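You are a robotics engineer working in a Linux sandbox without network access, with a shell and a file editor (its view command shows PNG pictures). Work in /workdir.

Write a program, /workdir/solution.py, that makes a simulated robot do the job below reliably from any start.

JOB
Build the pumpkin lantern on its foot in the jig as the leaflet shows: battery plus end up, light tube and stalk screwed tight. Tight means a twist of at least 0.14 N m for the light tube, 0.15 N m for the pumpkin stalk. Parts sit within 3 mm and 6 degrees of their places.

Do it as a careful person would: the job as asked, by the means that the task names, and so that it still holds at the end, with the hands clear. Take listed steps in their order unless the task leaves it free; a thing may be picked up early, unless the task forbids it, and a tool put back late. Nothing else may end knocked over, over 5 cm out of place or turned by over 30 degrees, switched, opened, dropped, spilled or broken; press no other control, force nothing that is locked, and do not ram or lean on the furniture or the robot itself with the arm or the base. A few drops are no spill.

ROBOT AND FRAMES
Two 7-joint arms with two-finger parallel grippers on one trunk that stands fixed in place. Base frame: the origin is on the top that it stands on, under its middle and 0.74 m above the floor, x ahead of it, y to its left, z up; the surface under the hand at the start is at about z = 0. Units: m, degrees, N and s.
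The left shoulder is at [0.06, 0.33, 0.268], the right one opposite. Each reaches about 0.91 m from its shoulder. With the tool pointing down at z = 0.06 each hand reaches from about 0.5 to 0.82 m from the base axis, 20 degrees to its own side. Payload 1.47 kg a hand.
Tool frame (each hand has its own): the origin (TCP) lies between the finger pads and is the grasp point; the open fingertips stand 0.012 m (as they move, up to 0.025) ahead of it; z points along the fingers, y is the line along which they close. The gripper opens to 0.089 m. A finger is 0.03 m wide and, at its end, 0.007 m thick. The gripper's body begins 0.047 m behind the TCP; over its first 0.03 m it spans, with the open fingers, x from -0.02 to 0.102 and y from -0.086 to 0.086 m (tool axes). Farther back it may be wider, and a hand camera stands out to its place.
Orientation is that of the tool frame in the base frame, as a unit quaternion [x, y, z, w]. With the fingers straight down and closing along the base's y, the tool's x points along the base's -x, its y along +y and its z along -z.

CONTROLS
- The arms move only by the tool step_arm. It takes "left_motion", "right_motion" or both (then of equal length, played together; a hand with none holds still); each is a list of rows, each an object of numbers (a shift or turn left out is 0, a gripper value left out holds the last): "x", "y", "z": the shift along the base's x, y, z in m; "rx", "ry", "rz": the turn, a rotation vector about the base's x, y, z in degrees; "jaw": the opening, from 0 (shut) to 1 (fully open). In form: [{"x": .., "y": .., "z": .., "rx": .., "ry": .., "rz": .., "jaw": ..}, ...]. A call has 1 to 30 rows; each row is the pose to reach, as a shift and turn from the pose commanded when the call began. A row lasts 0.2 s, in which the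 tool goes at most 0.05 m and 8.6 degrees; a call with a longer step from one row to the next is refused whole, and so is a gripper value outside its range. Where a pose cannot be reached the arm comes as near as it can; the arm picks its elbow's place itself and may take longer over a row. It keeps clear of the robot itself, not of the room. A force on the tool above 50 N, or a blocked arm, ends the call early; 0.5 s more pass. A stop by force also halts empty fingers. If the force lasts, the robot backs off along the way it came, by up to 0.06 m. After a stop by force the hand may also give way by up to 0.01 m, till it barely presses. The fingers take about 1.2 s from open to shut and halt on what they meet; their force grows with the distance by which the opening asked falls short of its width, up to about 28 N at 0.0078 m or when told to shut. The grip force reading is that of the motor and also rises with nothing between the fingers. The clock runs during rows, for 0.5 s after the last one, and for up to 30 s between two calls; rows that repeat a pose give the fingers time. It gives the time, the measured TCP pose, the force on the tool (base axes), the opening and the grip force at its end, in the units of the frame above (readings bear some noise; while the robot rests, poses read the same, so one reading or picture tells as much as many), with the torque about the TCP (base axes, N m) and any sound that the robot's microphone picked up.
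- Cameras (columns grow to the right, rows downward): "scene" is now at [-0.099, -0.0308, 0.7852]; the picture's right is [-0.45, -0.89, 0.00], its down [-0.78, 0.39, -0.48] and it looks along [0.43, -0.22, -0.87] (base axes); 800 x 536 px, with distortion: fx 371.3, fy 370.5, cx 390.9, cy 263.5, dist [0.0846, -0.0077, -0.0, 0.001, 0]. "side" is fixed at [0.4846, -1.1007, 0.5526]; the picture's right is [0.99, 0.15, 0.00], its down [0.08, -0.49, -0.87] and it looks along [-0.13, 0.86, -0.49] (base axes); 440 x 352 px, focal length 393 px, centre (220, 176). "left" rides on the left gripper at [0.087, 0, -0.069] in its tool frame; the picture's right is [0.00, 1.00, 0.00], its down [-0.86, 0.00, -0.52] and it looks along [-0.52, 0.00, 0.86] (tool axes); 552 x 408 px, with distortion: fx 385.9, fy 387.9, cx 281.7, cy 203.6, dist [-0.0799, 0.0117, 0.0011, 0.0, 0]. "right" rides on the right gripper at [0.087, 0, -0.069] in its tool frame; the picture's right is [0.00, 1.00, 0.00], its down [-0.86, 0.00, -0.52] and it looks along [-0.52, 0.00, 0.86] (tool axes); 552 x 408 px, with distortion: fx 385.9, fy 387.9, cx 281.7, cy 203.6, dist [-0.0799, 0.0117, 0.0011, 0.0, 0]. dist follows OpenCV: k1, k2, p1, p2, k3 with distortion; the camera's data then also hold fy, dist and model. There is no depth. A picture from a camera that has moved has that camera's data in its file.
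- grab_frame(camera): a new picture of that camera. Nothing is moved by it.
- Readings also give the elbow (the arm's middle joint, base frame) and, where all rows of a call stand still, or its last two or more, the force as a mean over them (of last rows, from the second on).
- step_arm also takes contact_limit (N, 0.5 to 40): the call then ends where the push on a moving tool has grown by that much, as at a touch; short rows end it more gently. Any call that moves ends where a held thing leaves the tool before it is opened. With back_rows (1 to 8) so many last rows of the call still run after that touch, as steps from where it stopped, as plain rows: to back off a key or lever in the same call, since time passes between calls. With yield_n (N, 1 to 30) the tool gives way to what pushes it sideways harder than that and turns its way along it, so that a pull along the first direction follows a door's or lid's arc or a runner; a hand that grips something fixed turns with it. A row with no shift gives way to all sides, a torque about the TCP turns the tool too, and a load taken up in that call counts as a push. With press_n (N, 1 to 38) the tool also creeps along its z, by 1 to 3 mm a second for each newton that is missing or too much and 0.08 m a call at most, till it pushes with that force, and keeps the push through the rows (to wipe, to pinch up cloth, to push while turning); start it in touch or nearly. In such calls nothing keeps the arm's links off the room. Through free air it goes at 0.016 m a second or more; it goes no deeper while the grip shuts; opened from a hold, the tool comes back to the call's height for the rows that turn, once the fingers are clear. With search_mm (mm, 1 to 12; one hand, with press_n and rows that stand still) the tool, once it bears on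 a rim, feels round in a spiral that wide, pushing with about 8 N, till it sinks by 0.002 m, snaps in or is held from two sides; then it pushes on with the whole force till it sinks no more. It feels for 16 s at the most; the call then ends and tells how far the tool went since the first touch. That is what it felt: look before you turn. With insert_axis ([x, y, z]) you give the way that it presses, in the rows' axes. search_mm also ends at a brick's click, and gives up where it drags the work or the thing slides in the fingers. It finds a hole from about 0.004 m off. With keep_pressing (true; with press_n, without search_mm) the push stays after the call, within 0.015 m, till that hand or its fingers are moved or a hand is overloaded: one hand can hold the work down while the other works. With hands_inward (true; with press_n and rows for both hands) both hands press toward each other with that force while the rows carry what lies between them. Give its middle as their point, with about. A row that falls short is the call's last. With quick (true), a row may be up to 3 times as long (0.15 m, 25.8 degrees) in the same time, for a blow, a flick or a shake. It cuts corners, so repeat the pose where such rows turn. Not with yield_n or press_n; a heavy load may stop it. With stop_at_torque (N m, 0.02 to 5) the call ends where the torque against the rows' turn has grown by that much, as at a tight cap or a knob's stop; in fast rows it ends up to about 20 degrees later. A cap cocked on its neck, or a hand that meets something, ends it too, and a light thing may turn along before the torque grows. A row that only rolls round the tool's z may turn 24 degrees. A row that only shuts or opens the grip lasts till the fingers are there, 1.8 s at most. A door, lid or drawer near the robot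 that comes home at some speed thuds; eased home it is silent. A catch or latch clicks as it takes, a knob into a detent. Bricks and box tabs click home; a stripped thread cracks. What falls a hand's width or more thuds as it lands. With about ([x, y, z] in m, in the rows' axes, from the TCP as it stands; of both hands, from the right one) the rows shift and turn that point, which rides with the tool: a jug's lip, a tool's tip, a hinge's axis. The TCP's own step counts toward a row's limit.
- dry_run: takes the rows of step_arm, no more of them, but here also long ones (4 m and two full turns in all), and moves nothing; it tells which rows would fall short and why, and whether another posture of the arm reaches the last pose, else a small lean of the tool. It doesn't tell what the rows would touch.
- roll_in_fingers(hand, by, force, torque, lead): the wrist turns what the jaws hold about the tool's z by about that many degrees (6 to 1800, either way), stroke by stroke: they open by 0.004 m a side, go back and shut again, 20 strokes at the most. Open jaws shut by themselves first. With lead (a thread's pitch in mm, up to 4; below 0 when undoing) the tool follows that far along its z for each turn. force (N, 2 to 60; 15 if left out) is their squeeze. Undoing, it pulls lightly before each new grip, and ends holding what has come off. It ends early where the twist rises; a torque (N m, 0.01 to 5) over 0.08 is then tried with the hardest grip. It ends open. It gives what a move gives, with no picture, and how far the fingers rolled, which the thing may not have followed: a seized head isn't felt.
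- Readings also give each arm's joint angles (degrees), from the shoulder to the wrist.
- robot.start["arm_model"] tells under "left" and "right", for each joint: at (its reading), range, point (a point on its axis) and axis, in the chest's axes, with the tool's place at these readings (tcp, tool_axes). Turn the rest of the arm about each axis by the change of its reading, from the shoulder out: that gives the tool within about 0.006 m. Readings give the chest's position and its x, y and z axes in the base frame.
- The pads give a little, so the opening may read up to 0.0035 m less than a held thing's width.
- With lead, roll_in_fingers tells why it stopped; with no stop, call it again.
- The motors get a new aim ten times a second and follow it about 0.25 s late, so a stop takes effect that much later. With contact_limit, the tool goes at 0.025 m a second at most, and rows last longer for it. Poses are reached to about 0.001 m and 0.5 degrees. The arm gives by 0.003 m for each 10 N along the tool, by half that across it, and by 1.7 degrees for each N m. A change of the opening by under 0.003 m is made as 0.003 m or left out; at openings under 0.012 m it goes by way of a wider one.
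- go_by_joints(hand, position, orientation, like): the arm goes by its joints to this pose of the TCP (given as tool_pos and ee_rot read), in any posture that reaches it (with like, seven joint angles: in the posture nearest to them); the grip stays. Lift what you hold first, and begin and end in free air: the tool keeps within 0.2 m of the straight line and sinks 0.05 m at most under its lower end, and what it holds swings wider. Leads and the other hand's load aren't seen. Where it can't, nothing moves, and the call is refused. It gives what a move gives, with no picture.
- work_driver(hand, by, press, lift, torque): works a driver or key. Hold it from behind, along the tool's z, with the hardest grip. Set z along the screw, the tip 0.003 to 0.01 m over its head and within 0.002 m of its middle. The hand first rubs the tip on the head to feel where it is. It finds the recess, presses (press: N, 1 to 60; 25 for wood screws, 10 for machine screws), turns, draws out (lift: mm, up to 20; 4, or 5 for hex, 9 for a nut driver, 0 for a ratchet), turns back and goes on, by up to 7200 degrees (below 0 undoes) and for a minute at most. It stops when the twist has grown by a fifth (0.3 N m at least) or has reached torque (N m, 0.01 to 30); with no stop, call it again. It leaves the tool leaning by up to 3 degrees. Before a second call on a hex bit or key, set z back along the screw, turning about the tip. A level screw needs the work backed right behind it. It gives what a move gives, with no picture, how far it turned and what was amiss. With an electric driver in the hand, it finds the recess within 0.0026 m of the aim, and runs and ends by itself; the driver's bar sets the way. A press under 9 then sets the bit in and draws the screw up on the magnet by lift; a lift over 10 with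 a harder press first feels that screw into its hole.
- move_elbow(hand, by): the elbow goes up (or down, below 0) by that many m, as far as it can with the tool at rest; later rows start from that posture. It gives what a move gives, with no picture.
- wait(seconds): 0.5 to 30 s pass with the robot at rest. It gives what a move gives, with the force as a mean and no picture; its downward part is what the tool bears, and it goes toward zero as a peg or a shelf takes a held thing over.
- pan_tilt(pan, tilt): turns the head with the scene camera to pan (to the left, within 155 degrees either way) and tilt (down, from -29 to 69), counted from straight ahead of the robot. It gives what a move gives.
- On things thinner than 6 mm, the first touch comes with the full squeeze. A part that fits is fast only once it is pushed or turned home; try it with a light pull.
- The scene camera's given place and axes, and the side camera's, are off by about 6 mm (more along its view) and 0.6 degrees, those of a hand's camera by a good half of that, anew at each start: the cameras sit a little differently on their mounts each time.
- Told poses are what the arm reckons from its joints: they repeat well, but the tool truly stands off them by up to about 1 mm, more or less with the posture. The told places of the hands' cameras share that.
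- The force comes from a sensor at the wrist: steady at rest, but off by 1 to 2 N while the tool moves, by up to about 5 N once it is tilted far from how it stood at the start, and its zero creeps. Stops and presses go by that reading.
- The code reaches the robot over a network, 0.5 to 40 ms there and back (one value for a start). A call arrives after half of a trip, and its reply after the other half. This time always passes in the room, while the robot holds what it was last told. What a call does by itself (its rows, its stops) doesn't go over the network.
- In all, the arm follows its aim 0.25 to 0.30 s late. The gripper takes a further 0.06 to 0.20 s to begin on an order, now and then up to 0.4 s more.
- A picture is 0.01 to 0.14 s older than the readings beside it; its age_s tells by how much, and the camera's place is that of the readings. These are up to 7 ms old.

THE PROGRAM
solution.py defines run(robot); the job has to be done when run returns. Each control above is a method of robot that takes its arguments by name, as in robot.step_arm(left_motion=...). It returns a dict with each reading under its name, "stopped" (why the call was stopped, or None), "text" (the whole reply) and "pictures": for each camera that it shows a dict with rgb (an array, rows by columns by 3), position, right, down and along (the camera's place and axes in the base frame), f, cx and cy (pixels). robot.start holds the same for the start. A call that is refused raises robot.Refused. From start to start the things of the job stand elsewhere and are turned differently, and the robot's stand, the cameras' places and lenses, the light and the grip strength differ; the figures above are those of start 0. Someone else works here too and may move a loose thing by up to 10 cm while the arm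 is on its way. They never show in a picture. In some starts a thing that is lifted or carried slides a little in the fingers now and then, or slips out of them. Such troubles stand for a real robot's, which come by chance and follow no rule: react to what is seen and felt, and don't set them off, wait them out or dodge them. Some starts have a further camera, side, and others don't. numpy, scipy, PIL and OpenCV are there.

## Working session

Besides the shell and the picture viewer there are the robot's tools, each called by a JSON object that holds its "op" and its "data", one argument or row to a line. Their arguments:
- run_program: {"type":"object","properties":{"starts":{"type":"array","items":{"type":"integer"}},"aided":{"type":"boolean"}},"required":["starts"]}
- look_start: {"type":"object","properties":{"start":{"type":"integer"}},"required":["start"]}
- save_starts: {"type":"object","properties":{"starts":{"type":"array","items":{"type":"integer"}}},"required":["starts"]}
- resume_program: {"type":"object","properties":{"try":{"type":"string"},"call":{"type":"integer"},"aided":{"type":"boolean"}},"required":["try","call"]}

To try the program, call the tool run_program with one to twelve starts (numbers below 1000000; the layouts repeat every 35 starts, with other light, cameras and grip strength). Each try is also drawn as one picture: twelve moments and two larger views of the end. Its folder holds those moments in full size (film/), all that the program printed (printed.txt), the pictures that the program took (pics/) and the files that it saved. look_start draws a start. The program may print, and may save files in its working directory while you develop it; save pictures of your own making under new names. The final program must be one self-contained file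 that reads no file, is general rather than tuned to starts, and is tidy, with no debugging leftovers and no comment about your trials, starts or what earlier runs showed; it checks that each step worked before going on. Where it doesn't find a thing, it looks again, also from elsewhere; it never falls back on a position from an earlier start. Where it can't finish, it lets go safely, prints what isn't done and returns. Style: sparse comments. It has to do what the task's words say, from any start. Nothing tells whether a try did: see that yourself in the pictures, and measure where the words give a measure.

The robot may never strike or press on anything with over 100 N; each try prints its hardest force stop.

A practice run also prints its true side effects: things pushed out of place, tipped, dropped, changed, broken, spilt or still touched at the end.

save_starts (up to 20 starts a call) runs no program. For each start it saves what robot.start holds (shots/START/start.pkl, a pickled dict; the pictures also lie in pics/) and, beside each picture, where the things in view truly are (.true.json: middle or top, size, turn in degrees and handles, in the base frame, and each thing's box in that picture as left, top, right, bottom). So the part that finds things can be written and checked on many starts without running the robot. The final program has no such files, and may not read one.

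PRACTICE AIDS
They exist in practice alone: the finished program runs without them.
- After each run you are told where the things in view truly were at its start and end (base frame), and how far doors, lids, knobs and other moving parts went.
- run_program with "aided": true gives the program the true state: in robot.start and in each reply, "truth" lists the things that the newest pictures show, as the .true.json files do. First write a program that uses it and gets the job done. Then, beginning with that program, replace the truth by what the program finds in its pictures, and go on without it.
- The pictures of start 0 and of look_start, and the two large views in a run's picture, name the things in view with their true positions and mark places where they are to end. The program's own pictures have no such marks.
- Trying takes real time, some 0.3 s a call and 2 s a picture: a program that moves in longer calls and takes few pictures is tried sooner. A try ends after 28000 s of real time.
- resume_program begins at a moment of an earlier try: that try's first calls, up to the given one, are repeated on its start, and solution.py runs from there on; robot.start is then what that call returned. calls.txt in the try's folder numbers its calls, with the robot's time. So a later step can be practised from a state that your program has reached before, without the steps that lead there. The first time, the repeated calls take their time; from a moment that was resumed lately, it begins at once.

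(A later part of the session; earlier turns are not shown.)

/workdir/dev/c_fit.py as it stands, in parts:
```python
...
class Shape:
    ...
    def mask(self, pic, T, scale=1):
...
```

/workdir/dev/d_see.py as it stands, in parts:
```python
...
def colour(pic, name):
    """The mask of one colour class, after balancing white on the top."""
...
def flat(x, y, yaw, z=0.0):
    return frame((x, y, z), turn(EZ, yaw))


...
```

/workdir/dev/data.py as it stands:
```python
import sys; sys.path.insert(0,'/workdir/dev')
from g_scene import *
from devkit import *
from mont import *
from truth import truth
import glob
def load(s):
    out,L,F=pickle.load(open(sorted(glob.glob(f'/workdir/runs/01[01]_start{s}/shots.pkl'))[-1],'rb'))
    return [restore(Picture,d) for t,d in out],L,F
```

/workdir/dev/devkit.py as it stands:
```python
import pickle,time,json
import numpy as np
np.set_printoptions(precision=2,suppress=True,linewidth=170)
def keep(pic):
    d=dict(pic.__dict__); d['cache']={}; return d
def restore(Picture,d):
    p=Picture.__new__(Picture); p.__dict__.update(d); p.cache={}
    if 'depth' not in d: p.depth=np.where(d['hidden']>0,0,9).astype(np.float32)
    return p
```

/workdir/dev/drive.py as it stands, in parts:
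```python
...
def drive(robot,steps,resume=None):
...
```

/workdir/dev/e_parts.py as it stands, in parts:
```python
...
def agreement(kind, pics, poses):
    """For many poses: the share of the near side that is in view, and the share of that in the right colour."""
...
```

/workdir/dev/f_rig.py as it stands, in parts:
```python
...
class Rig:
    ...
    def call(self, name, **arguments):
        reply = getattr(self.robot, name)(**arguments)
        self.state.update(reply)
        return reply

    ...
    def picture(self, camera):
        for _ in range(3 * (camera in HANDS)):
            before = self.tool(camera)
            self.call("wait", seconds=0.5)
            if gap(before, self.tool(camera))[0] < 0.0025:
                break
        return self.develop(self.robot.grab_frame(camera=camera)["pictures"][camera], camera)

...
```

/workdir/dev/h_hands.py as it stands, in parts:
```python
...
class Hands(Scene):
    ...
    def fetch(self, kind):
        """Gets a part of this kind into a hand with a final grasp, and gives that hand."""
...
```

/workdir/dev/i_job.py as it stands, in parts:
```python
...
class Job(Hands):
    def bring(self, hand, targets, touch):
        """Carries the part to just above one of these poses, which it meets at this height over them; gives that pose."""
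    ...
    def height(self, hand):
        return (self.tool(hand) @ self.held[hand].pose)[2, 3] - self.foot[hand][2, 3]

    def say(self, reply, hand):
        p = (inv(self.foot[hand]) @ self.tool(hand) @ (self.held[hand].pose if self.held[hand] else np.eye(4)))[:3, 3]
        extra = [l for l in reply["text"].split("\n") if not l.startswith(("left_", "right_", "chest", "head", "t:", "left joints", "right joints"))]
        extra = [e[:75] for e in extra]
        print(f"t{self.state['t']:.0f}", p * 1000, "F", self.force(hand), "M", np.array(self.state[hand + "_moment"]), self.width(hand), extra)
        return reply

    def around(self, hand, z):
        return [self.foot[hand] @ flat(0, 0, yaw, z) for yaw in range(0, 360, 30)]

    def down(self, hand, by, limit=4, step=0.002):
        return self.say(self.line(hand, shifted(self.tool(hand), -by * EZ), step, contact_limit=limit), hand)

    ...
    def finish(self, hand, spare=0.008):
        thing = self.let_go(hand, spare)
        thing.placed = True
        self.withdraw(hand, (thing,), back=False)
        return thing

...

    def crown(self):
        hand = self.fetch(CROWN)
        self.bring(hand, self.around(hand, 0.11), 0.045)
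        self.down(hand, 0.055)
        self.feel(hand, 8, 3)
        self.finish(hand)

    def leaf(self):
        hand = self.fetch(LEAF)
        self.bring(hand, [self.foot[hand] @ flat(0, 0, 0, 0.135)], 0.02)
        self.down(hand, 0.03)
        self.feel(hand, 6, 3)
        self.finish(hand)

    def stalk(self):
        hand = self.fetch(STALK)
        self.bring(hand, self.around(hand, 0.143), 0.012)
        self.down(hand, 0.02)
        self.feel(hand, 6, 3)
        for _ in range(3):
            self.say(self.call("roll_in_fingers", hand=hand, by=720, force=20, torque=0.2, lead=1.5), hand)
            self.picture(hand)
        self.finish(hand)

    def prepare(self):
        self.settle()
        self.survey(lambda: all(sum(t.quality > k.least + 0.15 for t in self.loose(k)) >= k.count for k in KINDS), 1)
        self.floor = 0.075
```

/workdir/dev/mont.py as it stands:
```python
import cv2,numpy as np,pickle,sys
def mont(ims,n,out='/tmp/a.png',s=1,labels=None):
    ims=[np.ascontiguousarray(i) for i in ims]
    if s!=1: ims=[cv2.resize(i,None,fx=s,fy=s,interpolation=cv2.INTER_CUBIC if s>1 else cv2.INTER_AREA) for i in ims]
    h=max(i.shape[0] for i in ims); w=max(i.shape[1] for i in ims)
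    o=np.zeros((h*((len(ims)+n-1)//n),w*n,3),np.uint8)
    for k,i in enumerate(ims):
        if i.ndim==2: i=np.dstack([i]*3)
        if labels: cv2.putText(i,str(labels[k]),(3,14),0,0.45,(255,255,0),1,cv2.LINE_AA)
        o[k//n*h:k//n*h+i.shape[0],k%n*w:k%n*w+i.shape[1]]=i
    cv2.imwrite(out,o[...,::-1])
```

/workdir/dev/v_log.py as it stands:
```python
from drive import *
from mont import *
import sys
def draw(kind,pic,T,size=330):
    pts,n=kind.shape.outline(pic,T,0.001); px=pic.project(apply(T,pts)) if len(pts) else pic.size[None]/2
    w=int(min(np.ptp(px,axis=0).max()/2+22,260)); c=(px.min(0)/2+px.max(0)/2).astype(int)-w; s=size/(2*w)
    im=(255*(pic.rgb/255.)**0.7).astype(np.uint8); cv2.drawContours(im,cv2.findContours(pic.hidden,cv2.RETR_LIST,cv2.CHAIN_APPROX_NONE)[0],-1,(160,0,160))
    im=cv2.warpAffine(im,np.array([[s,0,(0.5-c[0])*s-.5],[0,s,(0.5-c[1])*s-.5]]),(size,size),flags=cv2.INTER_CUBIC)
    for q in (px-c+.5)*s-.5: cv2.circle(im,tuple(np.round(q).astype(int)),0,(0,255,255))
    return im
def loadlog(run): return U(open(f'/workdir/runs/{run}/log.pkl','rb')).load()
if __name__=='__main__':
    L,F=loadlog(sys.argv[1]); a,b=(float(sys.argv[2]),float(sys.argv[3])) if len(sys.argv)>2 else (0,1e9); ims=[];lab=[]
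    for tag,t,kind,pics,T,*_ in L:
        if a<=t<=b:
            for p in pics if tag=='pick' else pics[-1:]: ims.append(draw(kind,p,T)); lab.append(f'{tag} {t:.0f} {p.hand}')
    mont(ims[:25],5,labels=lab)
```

```bash
cd /workdir; grep -v "DBG grip\|DBG forces" runs/016_start13/printed.txt | cut -c1-150 | head -60
```

```text
one left [-0.09 -0.16 -0.03] 0.7597183947550431 0.9655172413793104
one left [ 0.27 -0.32 -0.04] 0.6737494253542069 1.0
one left [ 0.33  0.11 -0.04] 0.7598865642562751 0.9032258064516129
all left [ 0.2  -0.21 -0.05] 0.7609911125504873 0.9301470588235294 [ 330.42 -102.06   -0.02] -89.38076150856773
one right [ 0.11 -0.17  0.01] 0.7478718811595749 0.9886363636363636
one right [ 0.23 -0.2  -0.  ] 0.693782794923091 0.9574468085106383
one right [ 0.04 -0.43  0.03] 0.8316272312142733 0.9010989010989011
all right [ 0.13 -0.25  0.06] 0.7413278840295062 0.948905109489051 [ 331.01 -100.06    0.03] -89.03474667039143
== checkpoint refoot0 call 148 t 321.7
DBG pick lobe right q0.86 d0.7 a0.4 tilt11 w0.012 False [ 0.37 -0.21  0.02]
DBG held lobe left right q0.81 s1.00 [-0.38  0.72 -0.95] [-0.07 -0.97  0.54]
DBG held lobe left right q0.71 s1.00 [-1.77  0.33 -0.09] [-0.36 -0.82  1.13]
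DBG held lobe left left q0.85 s0.76 [ 0.79 -0.09  0.48] [ 0.41 -0.59  0.22]
t368 [-15.03  27.19  77.96] F [-0.3 -0.2 -0.3] M [ 0.02 -0.04  0.  ] 0.012 []
t369 [-15.4   27.4   70.85] F [-0.1  0.4  0.3] M [ 0.02 -0.01  0.  ] 0.012 []
t371 [-15.41  27.29  62.65] F [ 0.2  0.4 -0.5] M [ 0.07 -0.05  0.  ] 0.012 []
t372 [-15.31  27.79  59.25] F [-0.2  0.8  2. ] M [0.04 0.04 0.01] 0.012 []
t373 [-15.34  27.63  59.14] F [0.5 1.  3.1] M [ 0.05 -0.04  0.  ] 0.012 []
== checkpoint lobe1 call 186 t 376.2
DBG pick lobe left q0.82 d1.4 a0.6 tilt11 w0.012 False [ 0.14 -0.13  0.02]
DBG held lobe right left q0.67 s1.00 [-1.05 -1.21 -0.48] [-0.43 -0.05  0.58]
DBG held lobe right left q0.72 s1.00 [-0.9  -1.   -0.55] [-0.21  0.23  0.66]
DBG held lobe right right q0.84 s0.76 [0.83 0.66 0.64] [ 0.27  0.35 -0.22]
t421 [31.24 -0.36 77.85] F [ 0.1 -0.1 -0.4] M [0.02 0.   0.01] 0.012 []
t423 [30.65  0.25 72.35] F [-0.8 -0.6  3.6] M [-0.08  0.09  0.02] 0.012 []
t424 [30.47  1.15 71.55] F [ 0.1 -0.1 -0.5] M [ 0.02  0.   -0.01] 0.012 ['stopped in row 4 (right hand): the force on the tool changed by as much as '
t426 [30.95  0.14 63.97] F [ 0.   0.2 -0.4] M [ 0.05 -0.03 -0.01] 0.012 []
t427 [30.46  0.55 59.17] F [-0.3 -0.4  2.4] M [-0.05  0.06  0.  ] 0.012 []
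== checkpoint lobe2 call 225 t 429.6
DBG pick lobe right q0.93 d0.2 a0.5 tilt1 w0.012 False [ 0.31 -0.35  0.02]
DBG held lobe left right q0.85 s1.00 [-0.54  0.62 -1.21] [-0.03 -0.31  0.07]
DBG held lobe left right q0.82 s1.00 [-1.66  0.57 -0.79] [-0.14 -0.52  0.16]
DBG held lobe left left q0.85 s0.73 [ 1.02 -0.48 -0.87] [ 0.1  -0.59  0.23]
t475 [14.99 26.3  77.72] F [-0.2 -0.2 -0.4] M [-0.01 -0.02  0.02] 0.012 []
t477 [15.59 26.7  69.12] F [-0.1 -0.3 -0.7] M [-0.02  0.02  0.02] 0.012 []
t479 [14.89 26.8  61.42] F [-0.2 -0.5 -0.5] M [0.   0.   0.01] 0.012 []
t480 [15.56 27.06 60.43] F [-0.7  0.9  3.4] M [0.09 0.1  0.01] 0.012 []
t481 [16.07 27.56 60.33] F [-1.2  1.3  6. ] M [0.21 0.16 0.01] 0.012 []
== checkpoint lobe3 call 263 t 483.8
DBG pick lobe right q0.94 d2.3 a1.3 tilt9 w0.012 False [ 0.22 -0.36  0.02]
DBG held lobe left right q0.87 s1.00 [-0.69  0.01 -1.94] [-0.23 -1.15 -0.28]
DBG held lobe left right q0.78 s1.00 [-1.41  0.35 -2.24] [-0.49 -1.47 -0.75]
DBG held lobe left left q0.79 s0.73 [ 1.32 -0.83 -0.12] [-0.4  -1.11  0.02]
t536 [-30.56   0.26  78.21] F [-0.2 -0.2 -0.4] M [-0.01 -0.02  0.  ] 0.012 []
t537 [-30.06   0.66  72.71] F [-0.8  0.8  4.1] M [0.05 0.01 0.01] 0.012 []
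t539 [-29.86   1.06  72.21] F [-0.1 -0.4 -0.3] M [ 0.01 -0.01  0.01] 0.012 ['stopped in row 5 (left hand): the force on the tool changed by as much as
t540 [-30.06   0.46  71.21] F [ 0.2 -0.1 -0.2] M [-0.01  0.03  0.01] 0.012 ['stopped in row 5 (left hand): the force on the tool changed by as much as
t542 [-30.06   0.26  63.21] F [ 0.   0.4 -0.3] M [-0.03  0.    0.  ] 0.012 []
== checkpoint lobe4 call 304 t 544.5
DBG pick lobe left q0.92 d0.3 a0.8 tilt11 w0.012 False [0.44 0.19 0.02]
DBG held lobe right left q0.96 s1.00 [-2.07 -0.45  0.19] [-0.17 -2.18 -0.49]
DBG held lobe right left q0.94 s1.00 [-2.05 -0.45  0.34] [ 0.04 -2.   -0.2 ]
DBG held lobe right right q0.89 s0.76 [2.65 0.79 0.85] [ 0.03 -0.38 -0.12]
t592 [ 15.12 -26.54  78.58] F [ 0.1  0.2 -0.1] M [-0.03  0.01  0.  ] 0.012 []
t593 [ 14.78 -26.06  72.57] F [-1.1 -0.8  4.5] M [-0.05  0.1   0.01] 0.012 []
t595 [ 13.95 -25.51  71.88] F [ 0.1 -0.1 -0.2] M [0.02 0.01 0.01] 0.012 ['stopped in row 5 (right hand): the force on the tool changed by as much as '
t596 [ 14.66 -26.52  64.  ] F [ 0.2  0.4 -0.3] M [0.07 0.   0.01] 0.012 []
t598 [ 14.85 -26.13  58.8 ] F [-0.1  0.6  1.2] M [0.05 0.01 0.  ] 0.012 []
== checkpoint lobe5 call 342 t 600.6
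DBG pick lobe left q0.95 d0.2 a0.6 tilt11 w0.012 False [0.27 0.33 0.02]
```

View /workdir/runs/016_start13/film.png

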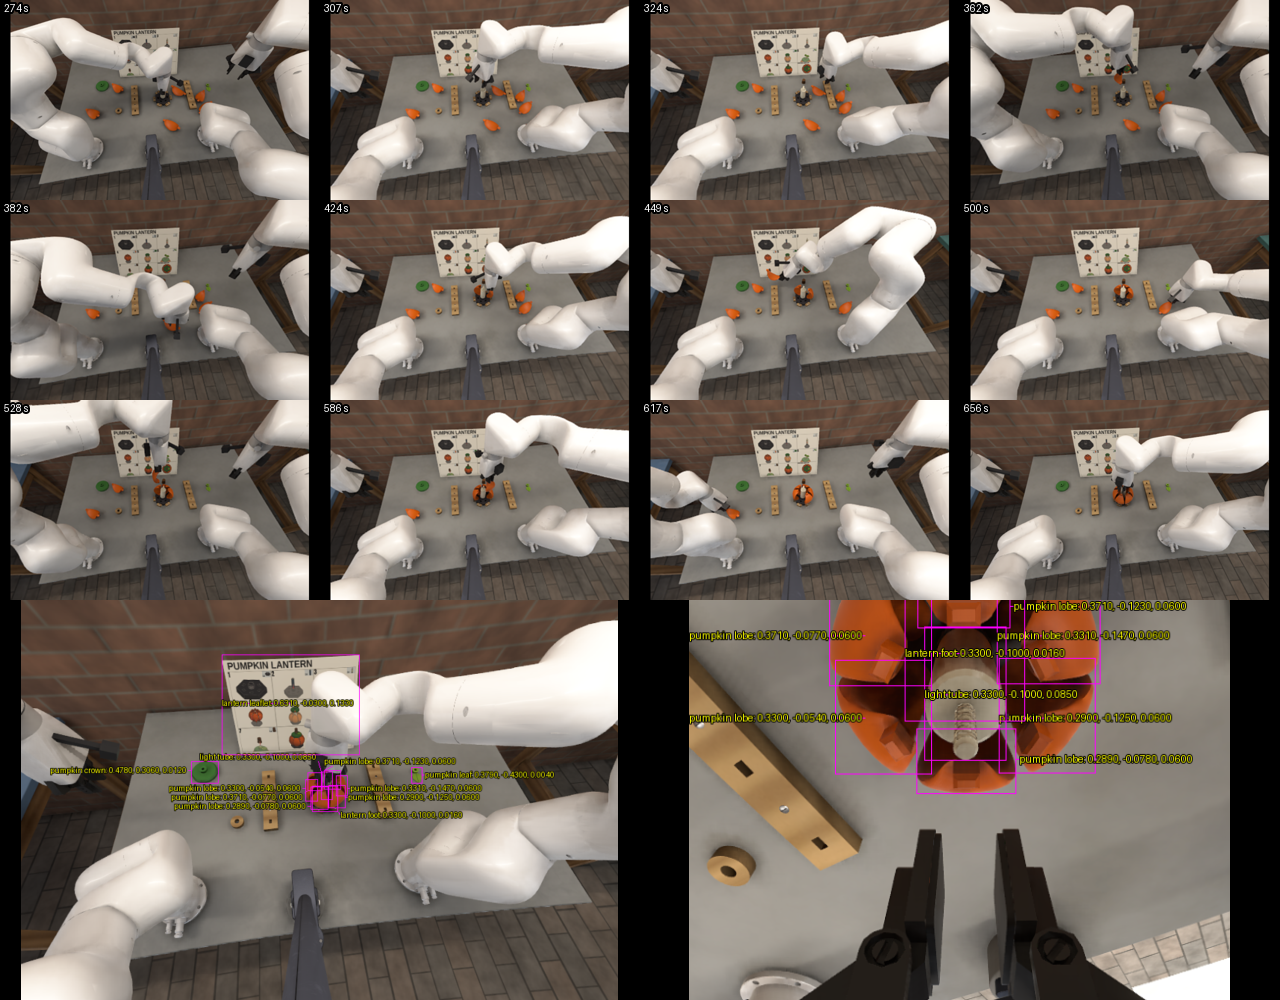

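```bash
cd /workdir/dev; python3 - <<'EOF'
s=open('i_job.py').read()
old=s[s.index("    def crown(self):"):s.index("    def prepare(self):")]
new='''    def crown(self):
        hand = self.fetch(CROWN)
        target = self.bring(hand, self.around(hand, 0.1032), 0.049)
        for _ in range(9):
            self.down(hand, min(0.012, self.height(hand) - 0.1), 6)
            if self.height(hand) < 0.105: break
        self.picture(hand)
        self.finish(hand).pose = target

    def leaf(self):
        hand = self.fetch(LEAF)
        target = self.bring(hand, [self.foot[hand] @ flat(0, 0, 0, 0.1276)], 0.025)
        for _ in range(6):
            self.down(hand, min(0.01, self.height(hand) - 0.124), 5)
            if self.height(hand) < 0.129: break
        self.picture(hand)
        self.finish(hand).pose = target

    def stalk(self):
        hand = self.fetch(STALK)
        target = self.bring(hand, self.around(hand, 0.1356), 0.017)
        for _ in range(4):
            self.down(hand, 0.008, 5)
        self.picture(hand)
        for _ in range(4):
            r = self.say(self.call("roll_in_fingers", hand=hand, by=720, force=20, torque=0.21, lead=2), hand)
            print(r["text"][:400])
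            self.picture(hand)
            if r["stopped"]: break
        self.finish(hand).pose = target

'''
open('i_job.py','w').write(s.replace(old,new))
EOF
cat > ../solution.py <<'EOF'
import sys; sys.path.insert(0,'/workdir/dev')
from drive import *
def run(robot): drive(robot,['crown','leaf','stalk'],'016_start13/lobe6')
EOF
tail -3 /workdir/runs/016_start13/calls.txt; head -3 /workdir/runs/016_start13/calls.txt
```

```text
378 653.1 s step_arm
379 654.5 s step_arm
380 656.0 s step_arm
1 2.4 s go_by_joints
2 3.8 s go_by_joints
3 4.9 s wait
```

{"op": "resume_program", "data": {
  "try": "016_start13",
  "call": 380
}}

```text
start 13: the program ran to its end; ended at 930 s after 100 calls; force stops 0; side effects: none; picture: runs/017_start13/film.png
truly, at the start (base frame, m): battery middle [0.286, 0.168, 0.025], turned 159.0 degrees; pumpkin lobe middle [0.136, -0.127, 0.019], turned -130.0 degrees; pumpkin lobe middle [0.436, 0.193, 0.019], turned -134.0 degrees; pumpkin lobe middle [0.265, 0.336, 0.019], turned -125.0 degrees; pumpkin lobe middle [0.222, -0.355, 0.019], turned -55.0 degrees; pumpkin lobe middle [0.368, -0.21, 0.019], turned 52.0 degrees; pumpkin lobe middle [0.305, -0.348, 0.019], turned 141.0 degrees; pumpkin crown middle [0.478, 0.306, 0.012], turned -16.0 degrees; pumpkin leaf middle [0.379, -0.43, 0.004], turned 178.0 degrees; light tube middle [0.573, -0.462, 0.016], turned -21.0 degrees; pumpkin stalk middle [0.463, -0.127, 0.016], turned 99.0 degrees; lantern leaflet middle [0.631, -0.03, 0.133], turned -93.0 degrees; lantern foot middle [0.33, -0.1, 0.016], turned -90.0 degrees
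truly, at the end (base frame, m): pumpkin lobe middle [0.331, -0.147, 0.06], turned -89.0 degrees; pumpkin lobe middle [0.291, -0.124, 0.06], turned -149.0 degrees; pumpkin lobe middle [0.292, -0.013, 0.019], turned 74.0 degrees; pumpkin lobe middle [0.33, -0.054, 0.06], turned 90.0 degrees; pumpkin lobe middle [0.37, -0.077, 0.06], turned 30.0 degrees; pumpkin lobe middle [0.414, -0.169, 0.018], turned -29.0 degrees; pumpkin crown middle [0.33, -0.1, 0.119], turned -45.0 degrees; pumpkin leaf middle [0.331, -0.121, 0.135], turned -87.0 degrees; light tube middle [0.33, -0.1, 0.085], turned 125.0 degrees; pumpkin stalk middle [0.33, -0.1, 0.155], turned 82.0 degrees; lantern foot middle [0.33, -0.1, 0.016], turned -89.0 degrees; lantern leaflet middle [0.631, -0.03, 0.133], turned -93.0 degrees
ged by as much as ']
t765 [ -0.36   0.38 146.4 ] F [-0.4  0.2  0.2] M [-0.07 -0.05 -0.01] 0.0237 ['stopped in row 3 (right hand): the force on the tool changed by as much as ']
t766 [ -0.32   0.42 146.41] F [-0.8 -0.2  0.4] M [-0.05 -0.07  0.  ] 0.0237 ['stopped in row 3 (right hand): the force on the tool changed by as much as ']
t810 [ -1.68  -0.99 145.67] F [-0.4  0.2 -0.3] M [-0.03 -0.06  0.  ] 0.036 ['fingers rolled: 720.0', 'strokes: 5']
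t: 809.9
left_tool_pos: [0.27, 0.4204, 0.3]
left_ee_rot: [0.707, -0.707, 0.001, -0.001]
left_ft_force: [0.0, 0.0, -0.4]
left_mean force: [-0.04, 0.03, -0.38]
left_moment: [-0.03, 0.0, 0.02]
left_grip_width: 0.0344
left_gripper_force: 0.1
left_joint angles: [-20.8, -51.0, -1.6, 145.0, -1.3, 86.0, -111.8]
left_elbow: [-0.123, 0.262, 0.493]
right_tool_pos: [0.33, -0.0993, 0.1836]
right_ee_rot: [-0.58
t861 [ -1.29  -0.13 144.98] F [-0.1  0.5 -0.6] M [-0.08 -0.02  0.  ] 0.0349 ['fingers rolled: 720.0', 'strokes: 5']
t: 860.7
left_tool_pos: [0.27, 0.4204, 0.3]
left_ee_rot: [0.707, -0.707, 0.001, -0.001]
left_ft_force: [-0.2, 0.0, -0.4]
left_mean force: [-0.11, 0.01, -0.4]
left_moment: [-0.05, -0.03, 0.02]
left_grip_width: 0.0344
left_gripper_force: 0.2
left_joint angles: [-20.7, -51.0, -1.7, 145.0, -1.3, 86.0, -111.7]
left_elbow: [-0.123, 0.262, 0.493]
right_tool_pos: [0.3316, -0.0998, 0.1829]
right_ee_rot: [-
t912 [ -1.88   0.59 145.08] F [-0.5  0.4 -0.6] M [-0.04 -0.09 -0.01] 0.0349 ['fingers rolled: 720.0', 'strokes: 5']
t: 912.3
left_tool_pos: [0.27, 0.4204, 0.3]
left_ee_rot: [0.707, -0.707, 0.001, -0.001]
left_ft_force: [-0.2, 0.0, -0.4]
left_mean force: [-0.1, 0.07, -0.4]
left_moment: [-0.05, -0.04, 0.01]
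left_grip_width: 0.0344
left_gripper_force: 0.0
left_joint angles: [-20.7, -51.0, -1.7, 145.0, -1.3, 86.0, -111.7]
left_elbow: [-0.1229, 0.2631, 0.4931]
right_tool_pos: [0.3323, -0.0992, 0.183]
right_ee_rot: [
t926 [ -1.95   0.64 144.77] F [-0.6  0.5 -0.7] M [-0.08 -0.08  0.  ] 0.0349 ['fingers rolled: 6.0', 'strokes: 2', 'stopped: the twist at the wrist rose to the torque asked for']
t: 926.2
left_tool_pos: [0.27, 0.4204, 0.3]
left_ee_rot: [0.707, -0.707, 0.001, -0.001]
left_ft_force: [-0.2, 0.2, -0.4]
left_mean force: [-0.16, 0.09, -0.42]
left_moment: [-0.07, -0.03, 0.02]
left_grip_width: 0.0344
left_gripper_force: 0.0
left_joint angles: [-20.7, -51.0, -1.7, 145.0, -1.3, 86.0, -111.7]
left_elbow: [-0.1229, 0.2631, 0.4931]
right_tool_pos: [0.332, -0.0988, 0.1827]
right_ee_rot:
== checkpoint stalk2 call 480 t 930.0
```

```bash
cd /workdir; grep -v "^left_\|^right_\|^t: " runs/017_start13/printed.txt | cut -c1-170 | head -60
```

```text
DBG pick crown left q0.85 d0.4 a0.0 tilt0 w0.026 True [0.48 0.3  0.01]
DBG grip left 0.0232 28.1
DBG held crown left left q0.78 s0.75 [ 1.2  -0.76  0.04] [ 0.43  0.67 -1.37]
t680 [ -0.    -0.22 155.95] F [-0.1 -0.4 -0.5] M [ 0.02 -0.01  0.02] 0.0232 []
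t682 [  0.71  -1.04 143.95] F [-0.1  0.  -0.5] M [-0.03 -0.01  0.01] 0.0232 []
t684 [  0.41  -0.64 131.45] F [ 0.  -0.1 -0.6] M [ 0.   -0.02  0.01] 0.0232 []
t686 [  0.51  -0.74 120.45] F [ 0.   0.1 -0.5] M [-0.01 -0.02  0.02] 0.0232 []
t688 [  0.01  -1.04 108.05] F [ 0.   0.1 -0.6] M [-0.05 -0.06  0.02] 0.0232 []
t690 [  0.89  -0.5  107.16] F [0.  0.5 0.2] M [0.02 0.   0.02] 0.0232 ['stopped in row 5 (left hand): the force on the tool changed by as much as w']
t691 [  0.89  -0.5  107.16] F [0.  0.4 0.2] M [ 0.   -0.02  0.02] 0.0232 ['stopped in row 4 (left hand): the force on the tool changed by as much as w']
t692 [  0.89  -0.5  107.16] F [-0.1  0.5  0.3] M [-0.04 -0.03  0.02] 0.0232 ['stopped in row 4 (left hand): the force on the tool changed by as much as w']
t694 [  0.89  -0.5  107.16] F [0.  0.4 0.2] M [-0.02  0.    0.01] 0.0232 ['stopped in row 4 (left hand): the force on the tool changed by as much as w']
t695 [  0.89  -0.4  107.16] F [0.  0.1 0.1] M [0.   0.   0.02] 0.0232 ['stopped in row 4 (left hand): the force on the tool changed by as much as w']
== checkpoint crown0 call 413 t 698.9
DBG pick leaf right q0.91 d0.5 a0.0 tilt0 w0.022 True [ 0.39 -0.43  0.  ]
DBG grip right 0.0209 27.9
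DBG held leaf right right q0.92 s0.80 [-1.09  0.35 -0.09] [-0.5  -0.41 -0.39]
t724 [  0.23  -0.48 156.2 ] F [-0.2  0.1 -0.4] M [-0.01 -0.03  0.01] 0.0209 []
t726 [ -0.12  -0.64 146.3 ] F [-0.1  0.  -0.1] M [-0.04  0.01  0.01] 0.0209 []
t728 [  0.08  -0.74 136.8 ] F [-0.1  0.2 -0.3] M [-0.03 -0.01  0.  ] 0.0209 []
t730 [ -0.31  -0.14 131.6 ] F [-0.2  0.1  1.3] M [-0.03  0.01  0.  ] 0.0209 ['stopped in row 6 (right hand): the force on the tool changed by as much as ']
t731 [ -0.5    0.17 131.6 ] F [-0.4  0.   0.8] M [-0.01 -0.02 -0.01] 0.0204 ['stopped in row 3 (right hand): the force on the tool changed by as much as ']
t732 [ -0.4    0.27 131.5 ] F [-0.2  0.5  0.4] M [-0.04  0.   -0.01] 0.0204 ['stopped in row 4 (right hand): the force on the tool changed by as much as ']
t733 [ -0.4    0.17 131.5 ] F [0.1 0.3 0.6] M [-0.04  0.03 -0.02] 0.0204 ['stopped in row 3 (right hand): the force on the tool changed by as much as ']
== checkpoint leaf1 call 442 t 736.6
DBG pick stalk right q0.90 d0.4 a0.0 tilt0 w0.023 True [ 0.47 -0.13  0.01]
DBG grip right 0.0239 28.2
DBG held stalk right right q0.39 s0.90 [-0.65  0.74 -0.23] [-0.56  0.64  3.94]
t761 [  0.11  -0.23 157.2 ] F [ 0.   0.2 -0.3] M [-0.02  0.    0.  ] 0.0237 []
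t763 [ -0.19  -0.13 149.3 ] F [ 0.   0.1 -0.4] M [-0.01  0.    0.  ] 0.0237 []
t764 [ -0.13   0.12 146.41] F [-0.5  0.   0.4] M [-0.05 -0.04  0.  ] 0.0237 ['stopped in row 5 (right hand): the force on the tool changed by as much as ']
t765 [ -0.36   0.38 146.4 ] F [-0.4  0.2  0.2] M [-0.07 -0.05 -0.01] 0.0237 ['stopped in row 3 (right hand): the force on the tool changed by as much as ']
t766 [ -0.32   0.42 146.41] F [-0.8 -0.2  0.4] M [-0.05 -0.07  0.  ] 0.0237 ['stopped in row 3 (right hand): the force on the tool changed by as much as ']
t810 [ -1.68  -0.99 145.67] F [-0.4  0.2 -0.3] M [-0.03 -0.06  0.  ] 0.036 ['fingers rolled: 720.0', 'strokes: 5']
t861 [ -1.29  -0.13 144.98] F [-0.1  0.5 -0.6] M [-0.08 -0.02  0.  ] 0.0349 ['fingers rolled: 720.0', 'strokes: 5']
t912 [ -1.88   0.59 145.08] F [-0.5  0.4 -0.6] M [-0.04 -0.09 -0.01] 0.0349 ['fingers rolled: 720.0', 'strokes: 5']
t926 [ -1.95   0.64 144.77] F [-0.6  0.5 -0.7] M [-0.08 -0.08  0.  ] 0.0349 ['fingers rolled: 6.0', 'strokes: 2', 'stopped: the twist at the wrist rose to the torque aske
== checkpoint stalk2 call 480 t 930.0
```

View /workdir/runs/017_start13/film.png

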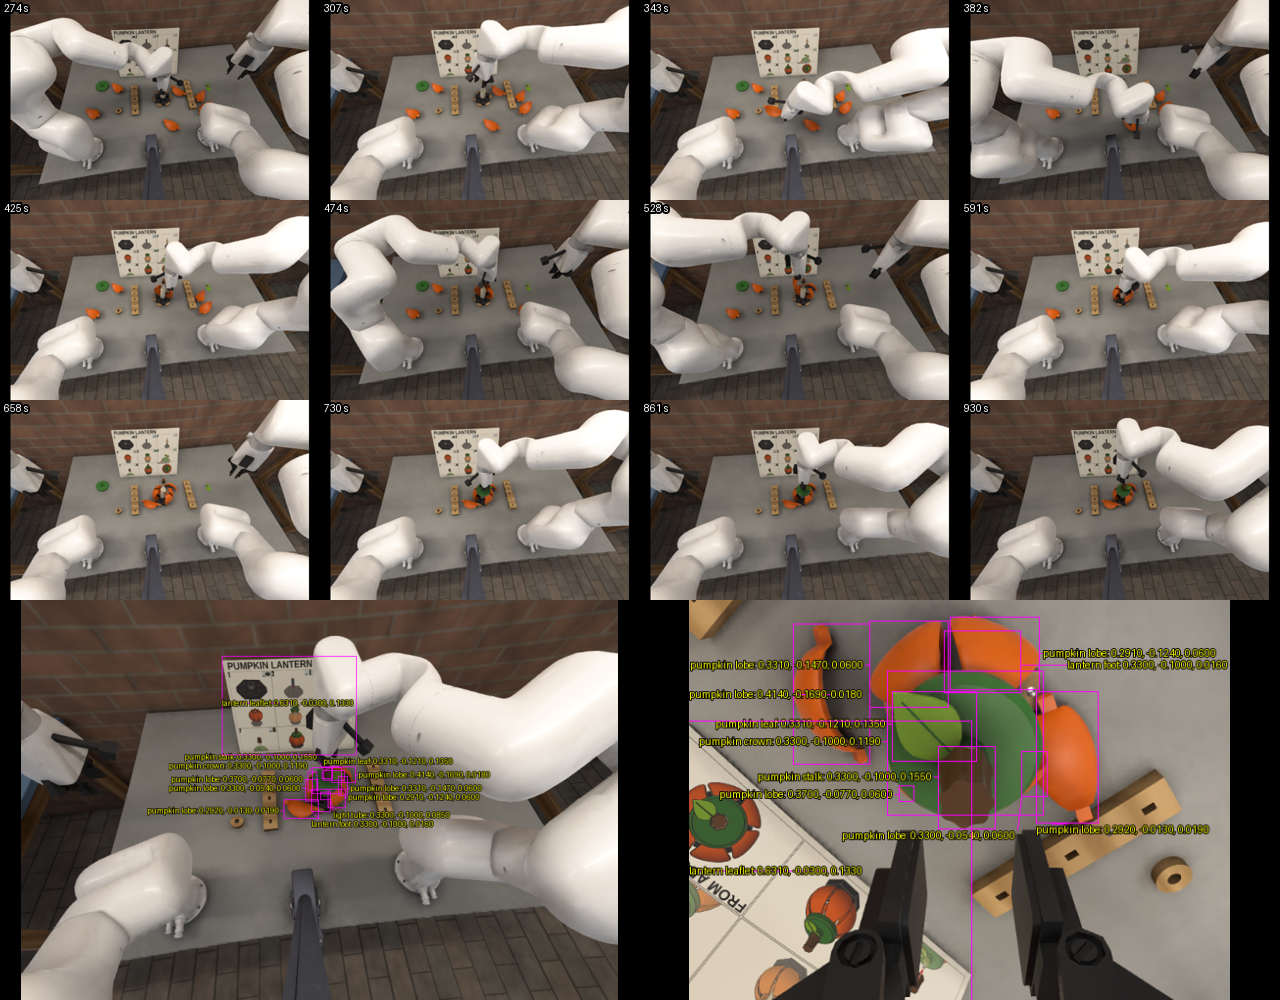

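```bash
cd /workdir/dev; python3 v_log.py 017_start13
```

```text
(no output)
```

View /tmp/a.png

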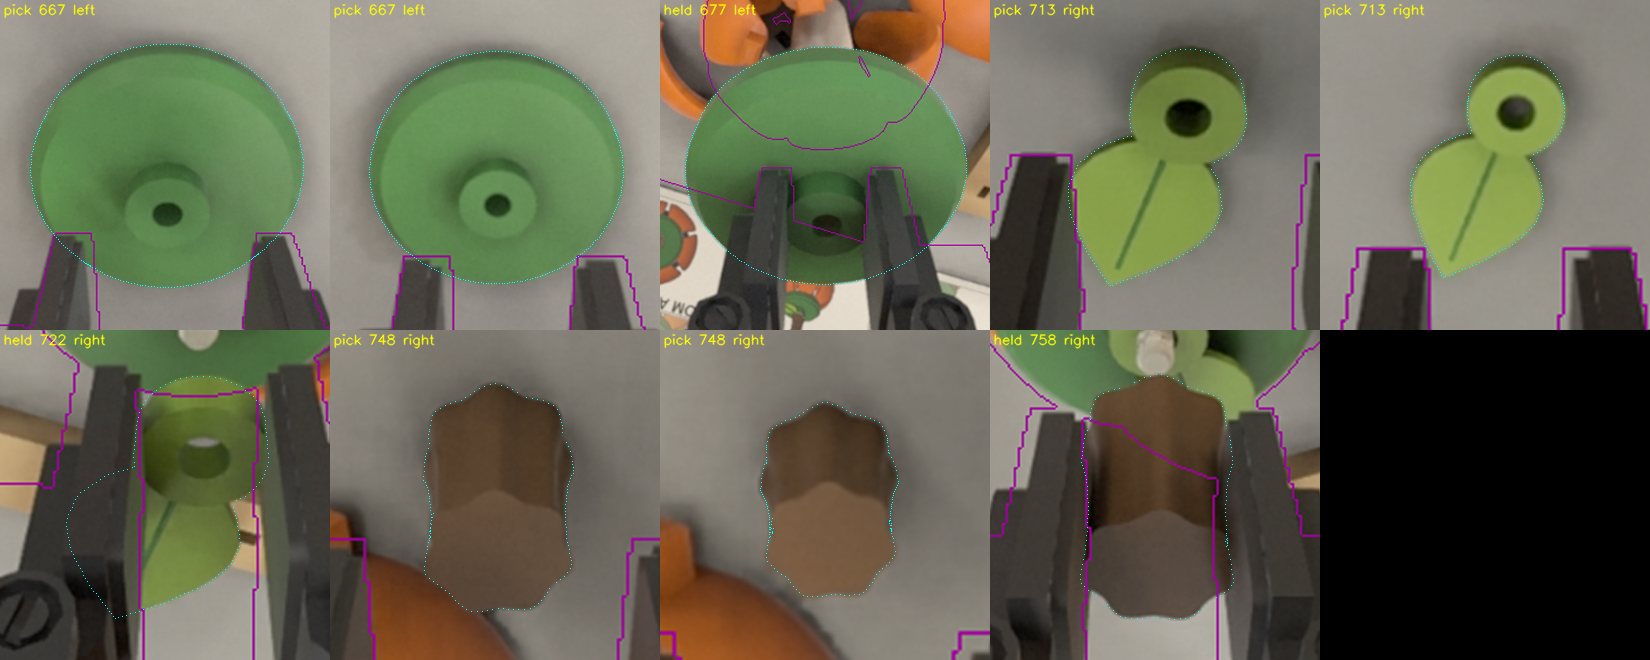

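```bash
cd /workdir/dev; cat > /tmp/t2.py <<'EOF'
import sys; sys.path.insert(0,'/workdir/dev')
from v_log import *
L,F=loadlog('017_start13')
for tag,t,kind,pics,T,*_ in L:
    if kind is STALK:
        for p in pics:
            colour(p,'brown'); h,s,v=p.cache['hsv']
            m=cv2.erode(kind.shape.mask(p,T),np.ones((5,5),np.uint8))>0
            m&=p.depth>0.15 if tag=='held' else True
            print(tag,[np.percentile(c[m],[2,10,25,50,75,90,98]).round(2) for c in (h,s,v)],colour(p,'brown')[m].mean(),agreement(kind,[p],[T]))
EOF
python3 /tmp/t2.py
```

```text
pick [array([22.85, 23.83, 24.54, 25.49, 26.71, 27.29, 27.99]), array([0.36, 0.39, 0.42, 0.46, 0.54, 0.56, 0.57]), array([0.32, 0.37, 0.4 , 0.46, 0.51, 0.53, 0.55])] 0.99731183 (array([1.]), array([0.89]))
pick [array([24.25, 25.35, 25.73, 26.14, 26.79, 27.44, 28.05]), array([0.42, 0.48, 0.5 , 0.51, 0.54, 0.56, 0.59]), array([0.3 , 0.35, 0.41, 0.64, 0.69, 0.72, 0.73])] 0.9994497 (array([1.]), array([0.87]))
held [array([19.55, 21.27, 22.74, 25.81, 26.84, 27.38, 28.57]), array([0.21, 0.23, 0.26, 0.56, 0.6 , 0.63, 0.66]), array([0.12, 0.26, 0.32, 0.38, 0.41, 0.45, 0.48])] 0.63926417 (array([0.9]), array([0.63]))
```

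```bash
cd /workdir/dev; sed -i 's/"brown": lambda: (h > 12) \& (h < 30.5) \& (s > 0.3) \& /"brown": lambda: (h > 12) \& (h < 30.5) \& (s > np.where(v < 0.45, 0.19, 0.3)) \& /' d_see.py; grep -n '"brown"' d_see.py; cat t_det.py; time python3 t_det.py 1 10 2 12 14 20 25 2>&1 | cut -c1-200 | tail -30
```

```text
34:            "brown": lambda: (h > 12) & (h < 30.5) & (s > np.where(v < 0.45, 0.19, 0.3)) & (s < 0.68) & (v < 1.15),
from data import *
NAME={'battery':BATTERY,'pumpkin lobe':LOBE,'light tube':TUBE,'pumpkin crown':CROWN,'pumpkin leaf':LEAF,'pumpkin stalk':STALK}
def mid(t):
    V=t.kind.shape.vertices; return apply(t.pose,(V.min(0)+V.max(0))/2)
class R: pass
for s in map(int,sys.argv[1:]):
    P,L,F=load(s); r=R(); r.start=pickle.load(open(f'/workdir/shots/{s}/start.pkl','rb'))
    sc=Scene(r); sc.set_leaflet((L[0,3],L[1,3],bearing(L[:3,0]))); sc.foot=F
    t0=time.time()
    for p in P: sc.observe([p])
    print(s,'time',round(time.time()-t0,1),len(P),'wood',len(sc.solids['wood']))
    rest=list(sc.things); o=''
    for t in truth(s):
        if t['name'] not in NAME: continue
        c=[u for u in rest if u.kind is NAME[t['name']] and np.linalg.norm(mid(u)-t['centre'])<0.03]
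        if not c: o+=f" MISS {t['name']}{t['centre']};"; continue
        u=min(c,key=lambda u:np.linalg.norm(mid(u)-t['centre'])); rest.remove(u)
        o+=f" {u.kind.name[:4]} {np.linalg.norm(mid(u)-t['centre'])*1000:.0f}mm q{u.quality:.2f} t{angle(u.pose[:3,2],EZ):.0f}/{t['tilt']}"+(f" x{angle(u.pose[:3,0],-EZ):.0f}" if u.kind is LOBE else '')+';'
    print(o); print('  extra',[(u.kind.name,mid(u),round(u.quality,2)) for u in rest])
1 time 7.1 8 wood 2384
 batt 2mm q0.98 t0/0; lobe 1mm q0.95 t101/79 x11; lobe 4mm q0.92 t96/86 x6; lobe 1mm q0.97 t101/79 x11; lobe 1mm q0.97 t101/79 x11; lobe 1mm q0.96 t102/79 x12; lobe 2mm q0.94 t100/79 x10; crow 2mm q0.
  extra []
10 time 8.5 8 wood 2730
 batt 2mm q0.78 t0/0; lobe 2mm q0.98 t101/79 x11; lobe 2mm q0.98 t101/79 x11; lobe 3mm q0.77 t101/79 x11; lobe 1mm q0.92 t101/101 x11; lobe 1mm q0.97 t101/79 x11; lobe 6mm q0.53 t101/101 x11; crow 2mm
  extra [('stalk', array([ 0.52, -0.31,  0.01]), np.float64(0.95))]
2 time 6.8 9 wood 2654
 batt 3mm q0.62 t0/0; lobe 2mm q0.96 t101/79 x11; lobe 5mm q0.92 t101/101 x11; lobe 2mm q0.94 t100/79 x10; lobe 2mm q0.96 t100/79 x10; lobe 2mm q0.86 t94/86 x4; lobe 4mm q0.80 t100/79 x10; crow 4mm q0
  extra [('stalk', array([0.13, 0.57, 0.01]), np.float64(0.7)), ('stalk', array([ 0.08, -0.83,  0.02]), np.float64(0.74))]
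12 time 5.1 7 wood 2674
 batt 4mm q0.87 t0/0; lobe 2mm q0.94 t101/79 x11; lobe 2mm q0.97 t101/79 x11; lobe 2mm q0.95 t102/79 x12; lobe 2mm q0.88 t102/79 x12; lobe 1mm q0.93 t101/79 x11; lobe 2mm q0.96 t101/101 x11; crow 2mm 
  extra []
14 time 7.9 9 wood 2652
 batt 2mm q0.66 t0/0; lobe 3mm q0.96 t102/79 x12; lobe 4mm q0.92 t101/79 x11; lobe 3mm q0.94 t100/79 x10; lobe 3mm q0.97 t101/79 x11; lobe 3mm q0.97 t101/79 x11; lobe 1mm q0.98 t101/79 x11; crow 3mm q
  extra [('light tube', array([ 0.16, -0.56,  0.07]), np.float64(0.5)), ('light tube', array([ 0.21, -0.59,  0.02]), np.float64(0.51)), ('light tube', array([ 0.15, -0.53,  0.02]), np.float64(0.77)), 
20 time 5.1 8 wood 2644
 batt 2mm q0.54 t0/0; lobe 2mm q0.95 t100/79 x10; lobe 2mm q0.91 t89/90 x127; lobe 1mm q0.95 t101/79 x11; lobe 2mm q0.98 t101/79 x11; lobe 2mm q0.96 t101/79 x11; lobe 2mm q0.97 t101/79 x11; crow 1mm q
  extra []
25 time 5.9 8 wood 2652
 batt 4mm q0.80 t0/0; lobe 3mm q0.93 t101/79 x11; lobe 2mm q0.93 t101/79 x11; lobe 2mm q0.96 t101/79 x11; lobe 2mm q0.93 t102/79 x12; lobe 2mm q0.92 t90/90 x127; lobe 3mm q0.97 t100/101 x10; crow 4mm 
  extra [('light tube', array([0.26, 0.67, 0.02]), np.float64(0.48))]
real	0m47.576s
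user	0m47.386s
sys	0m0.748s
```

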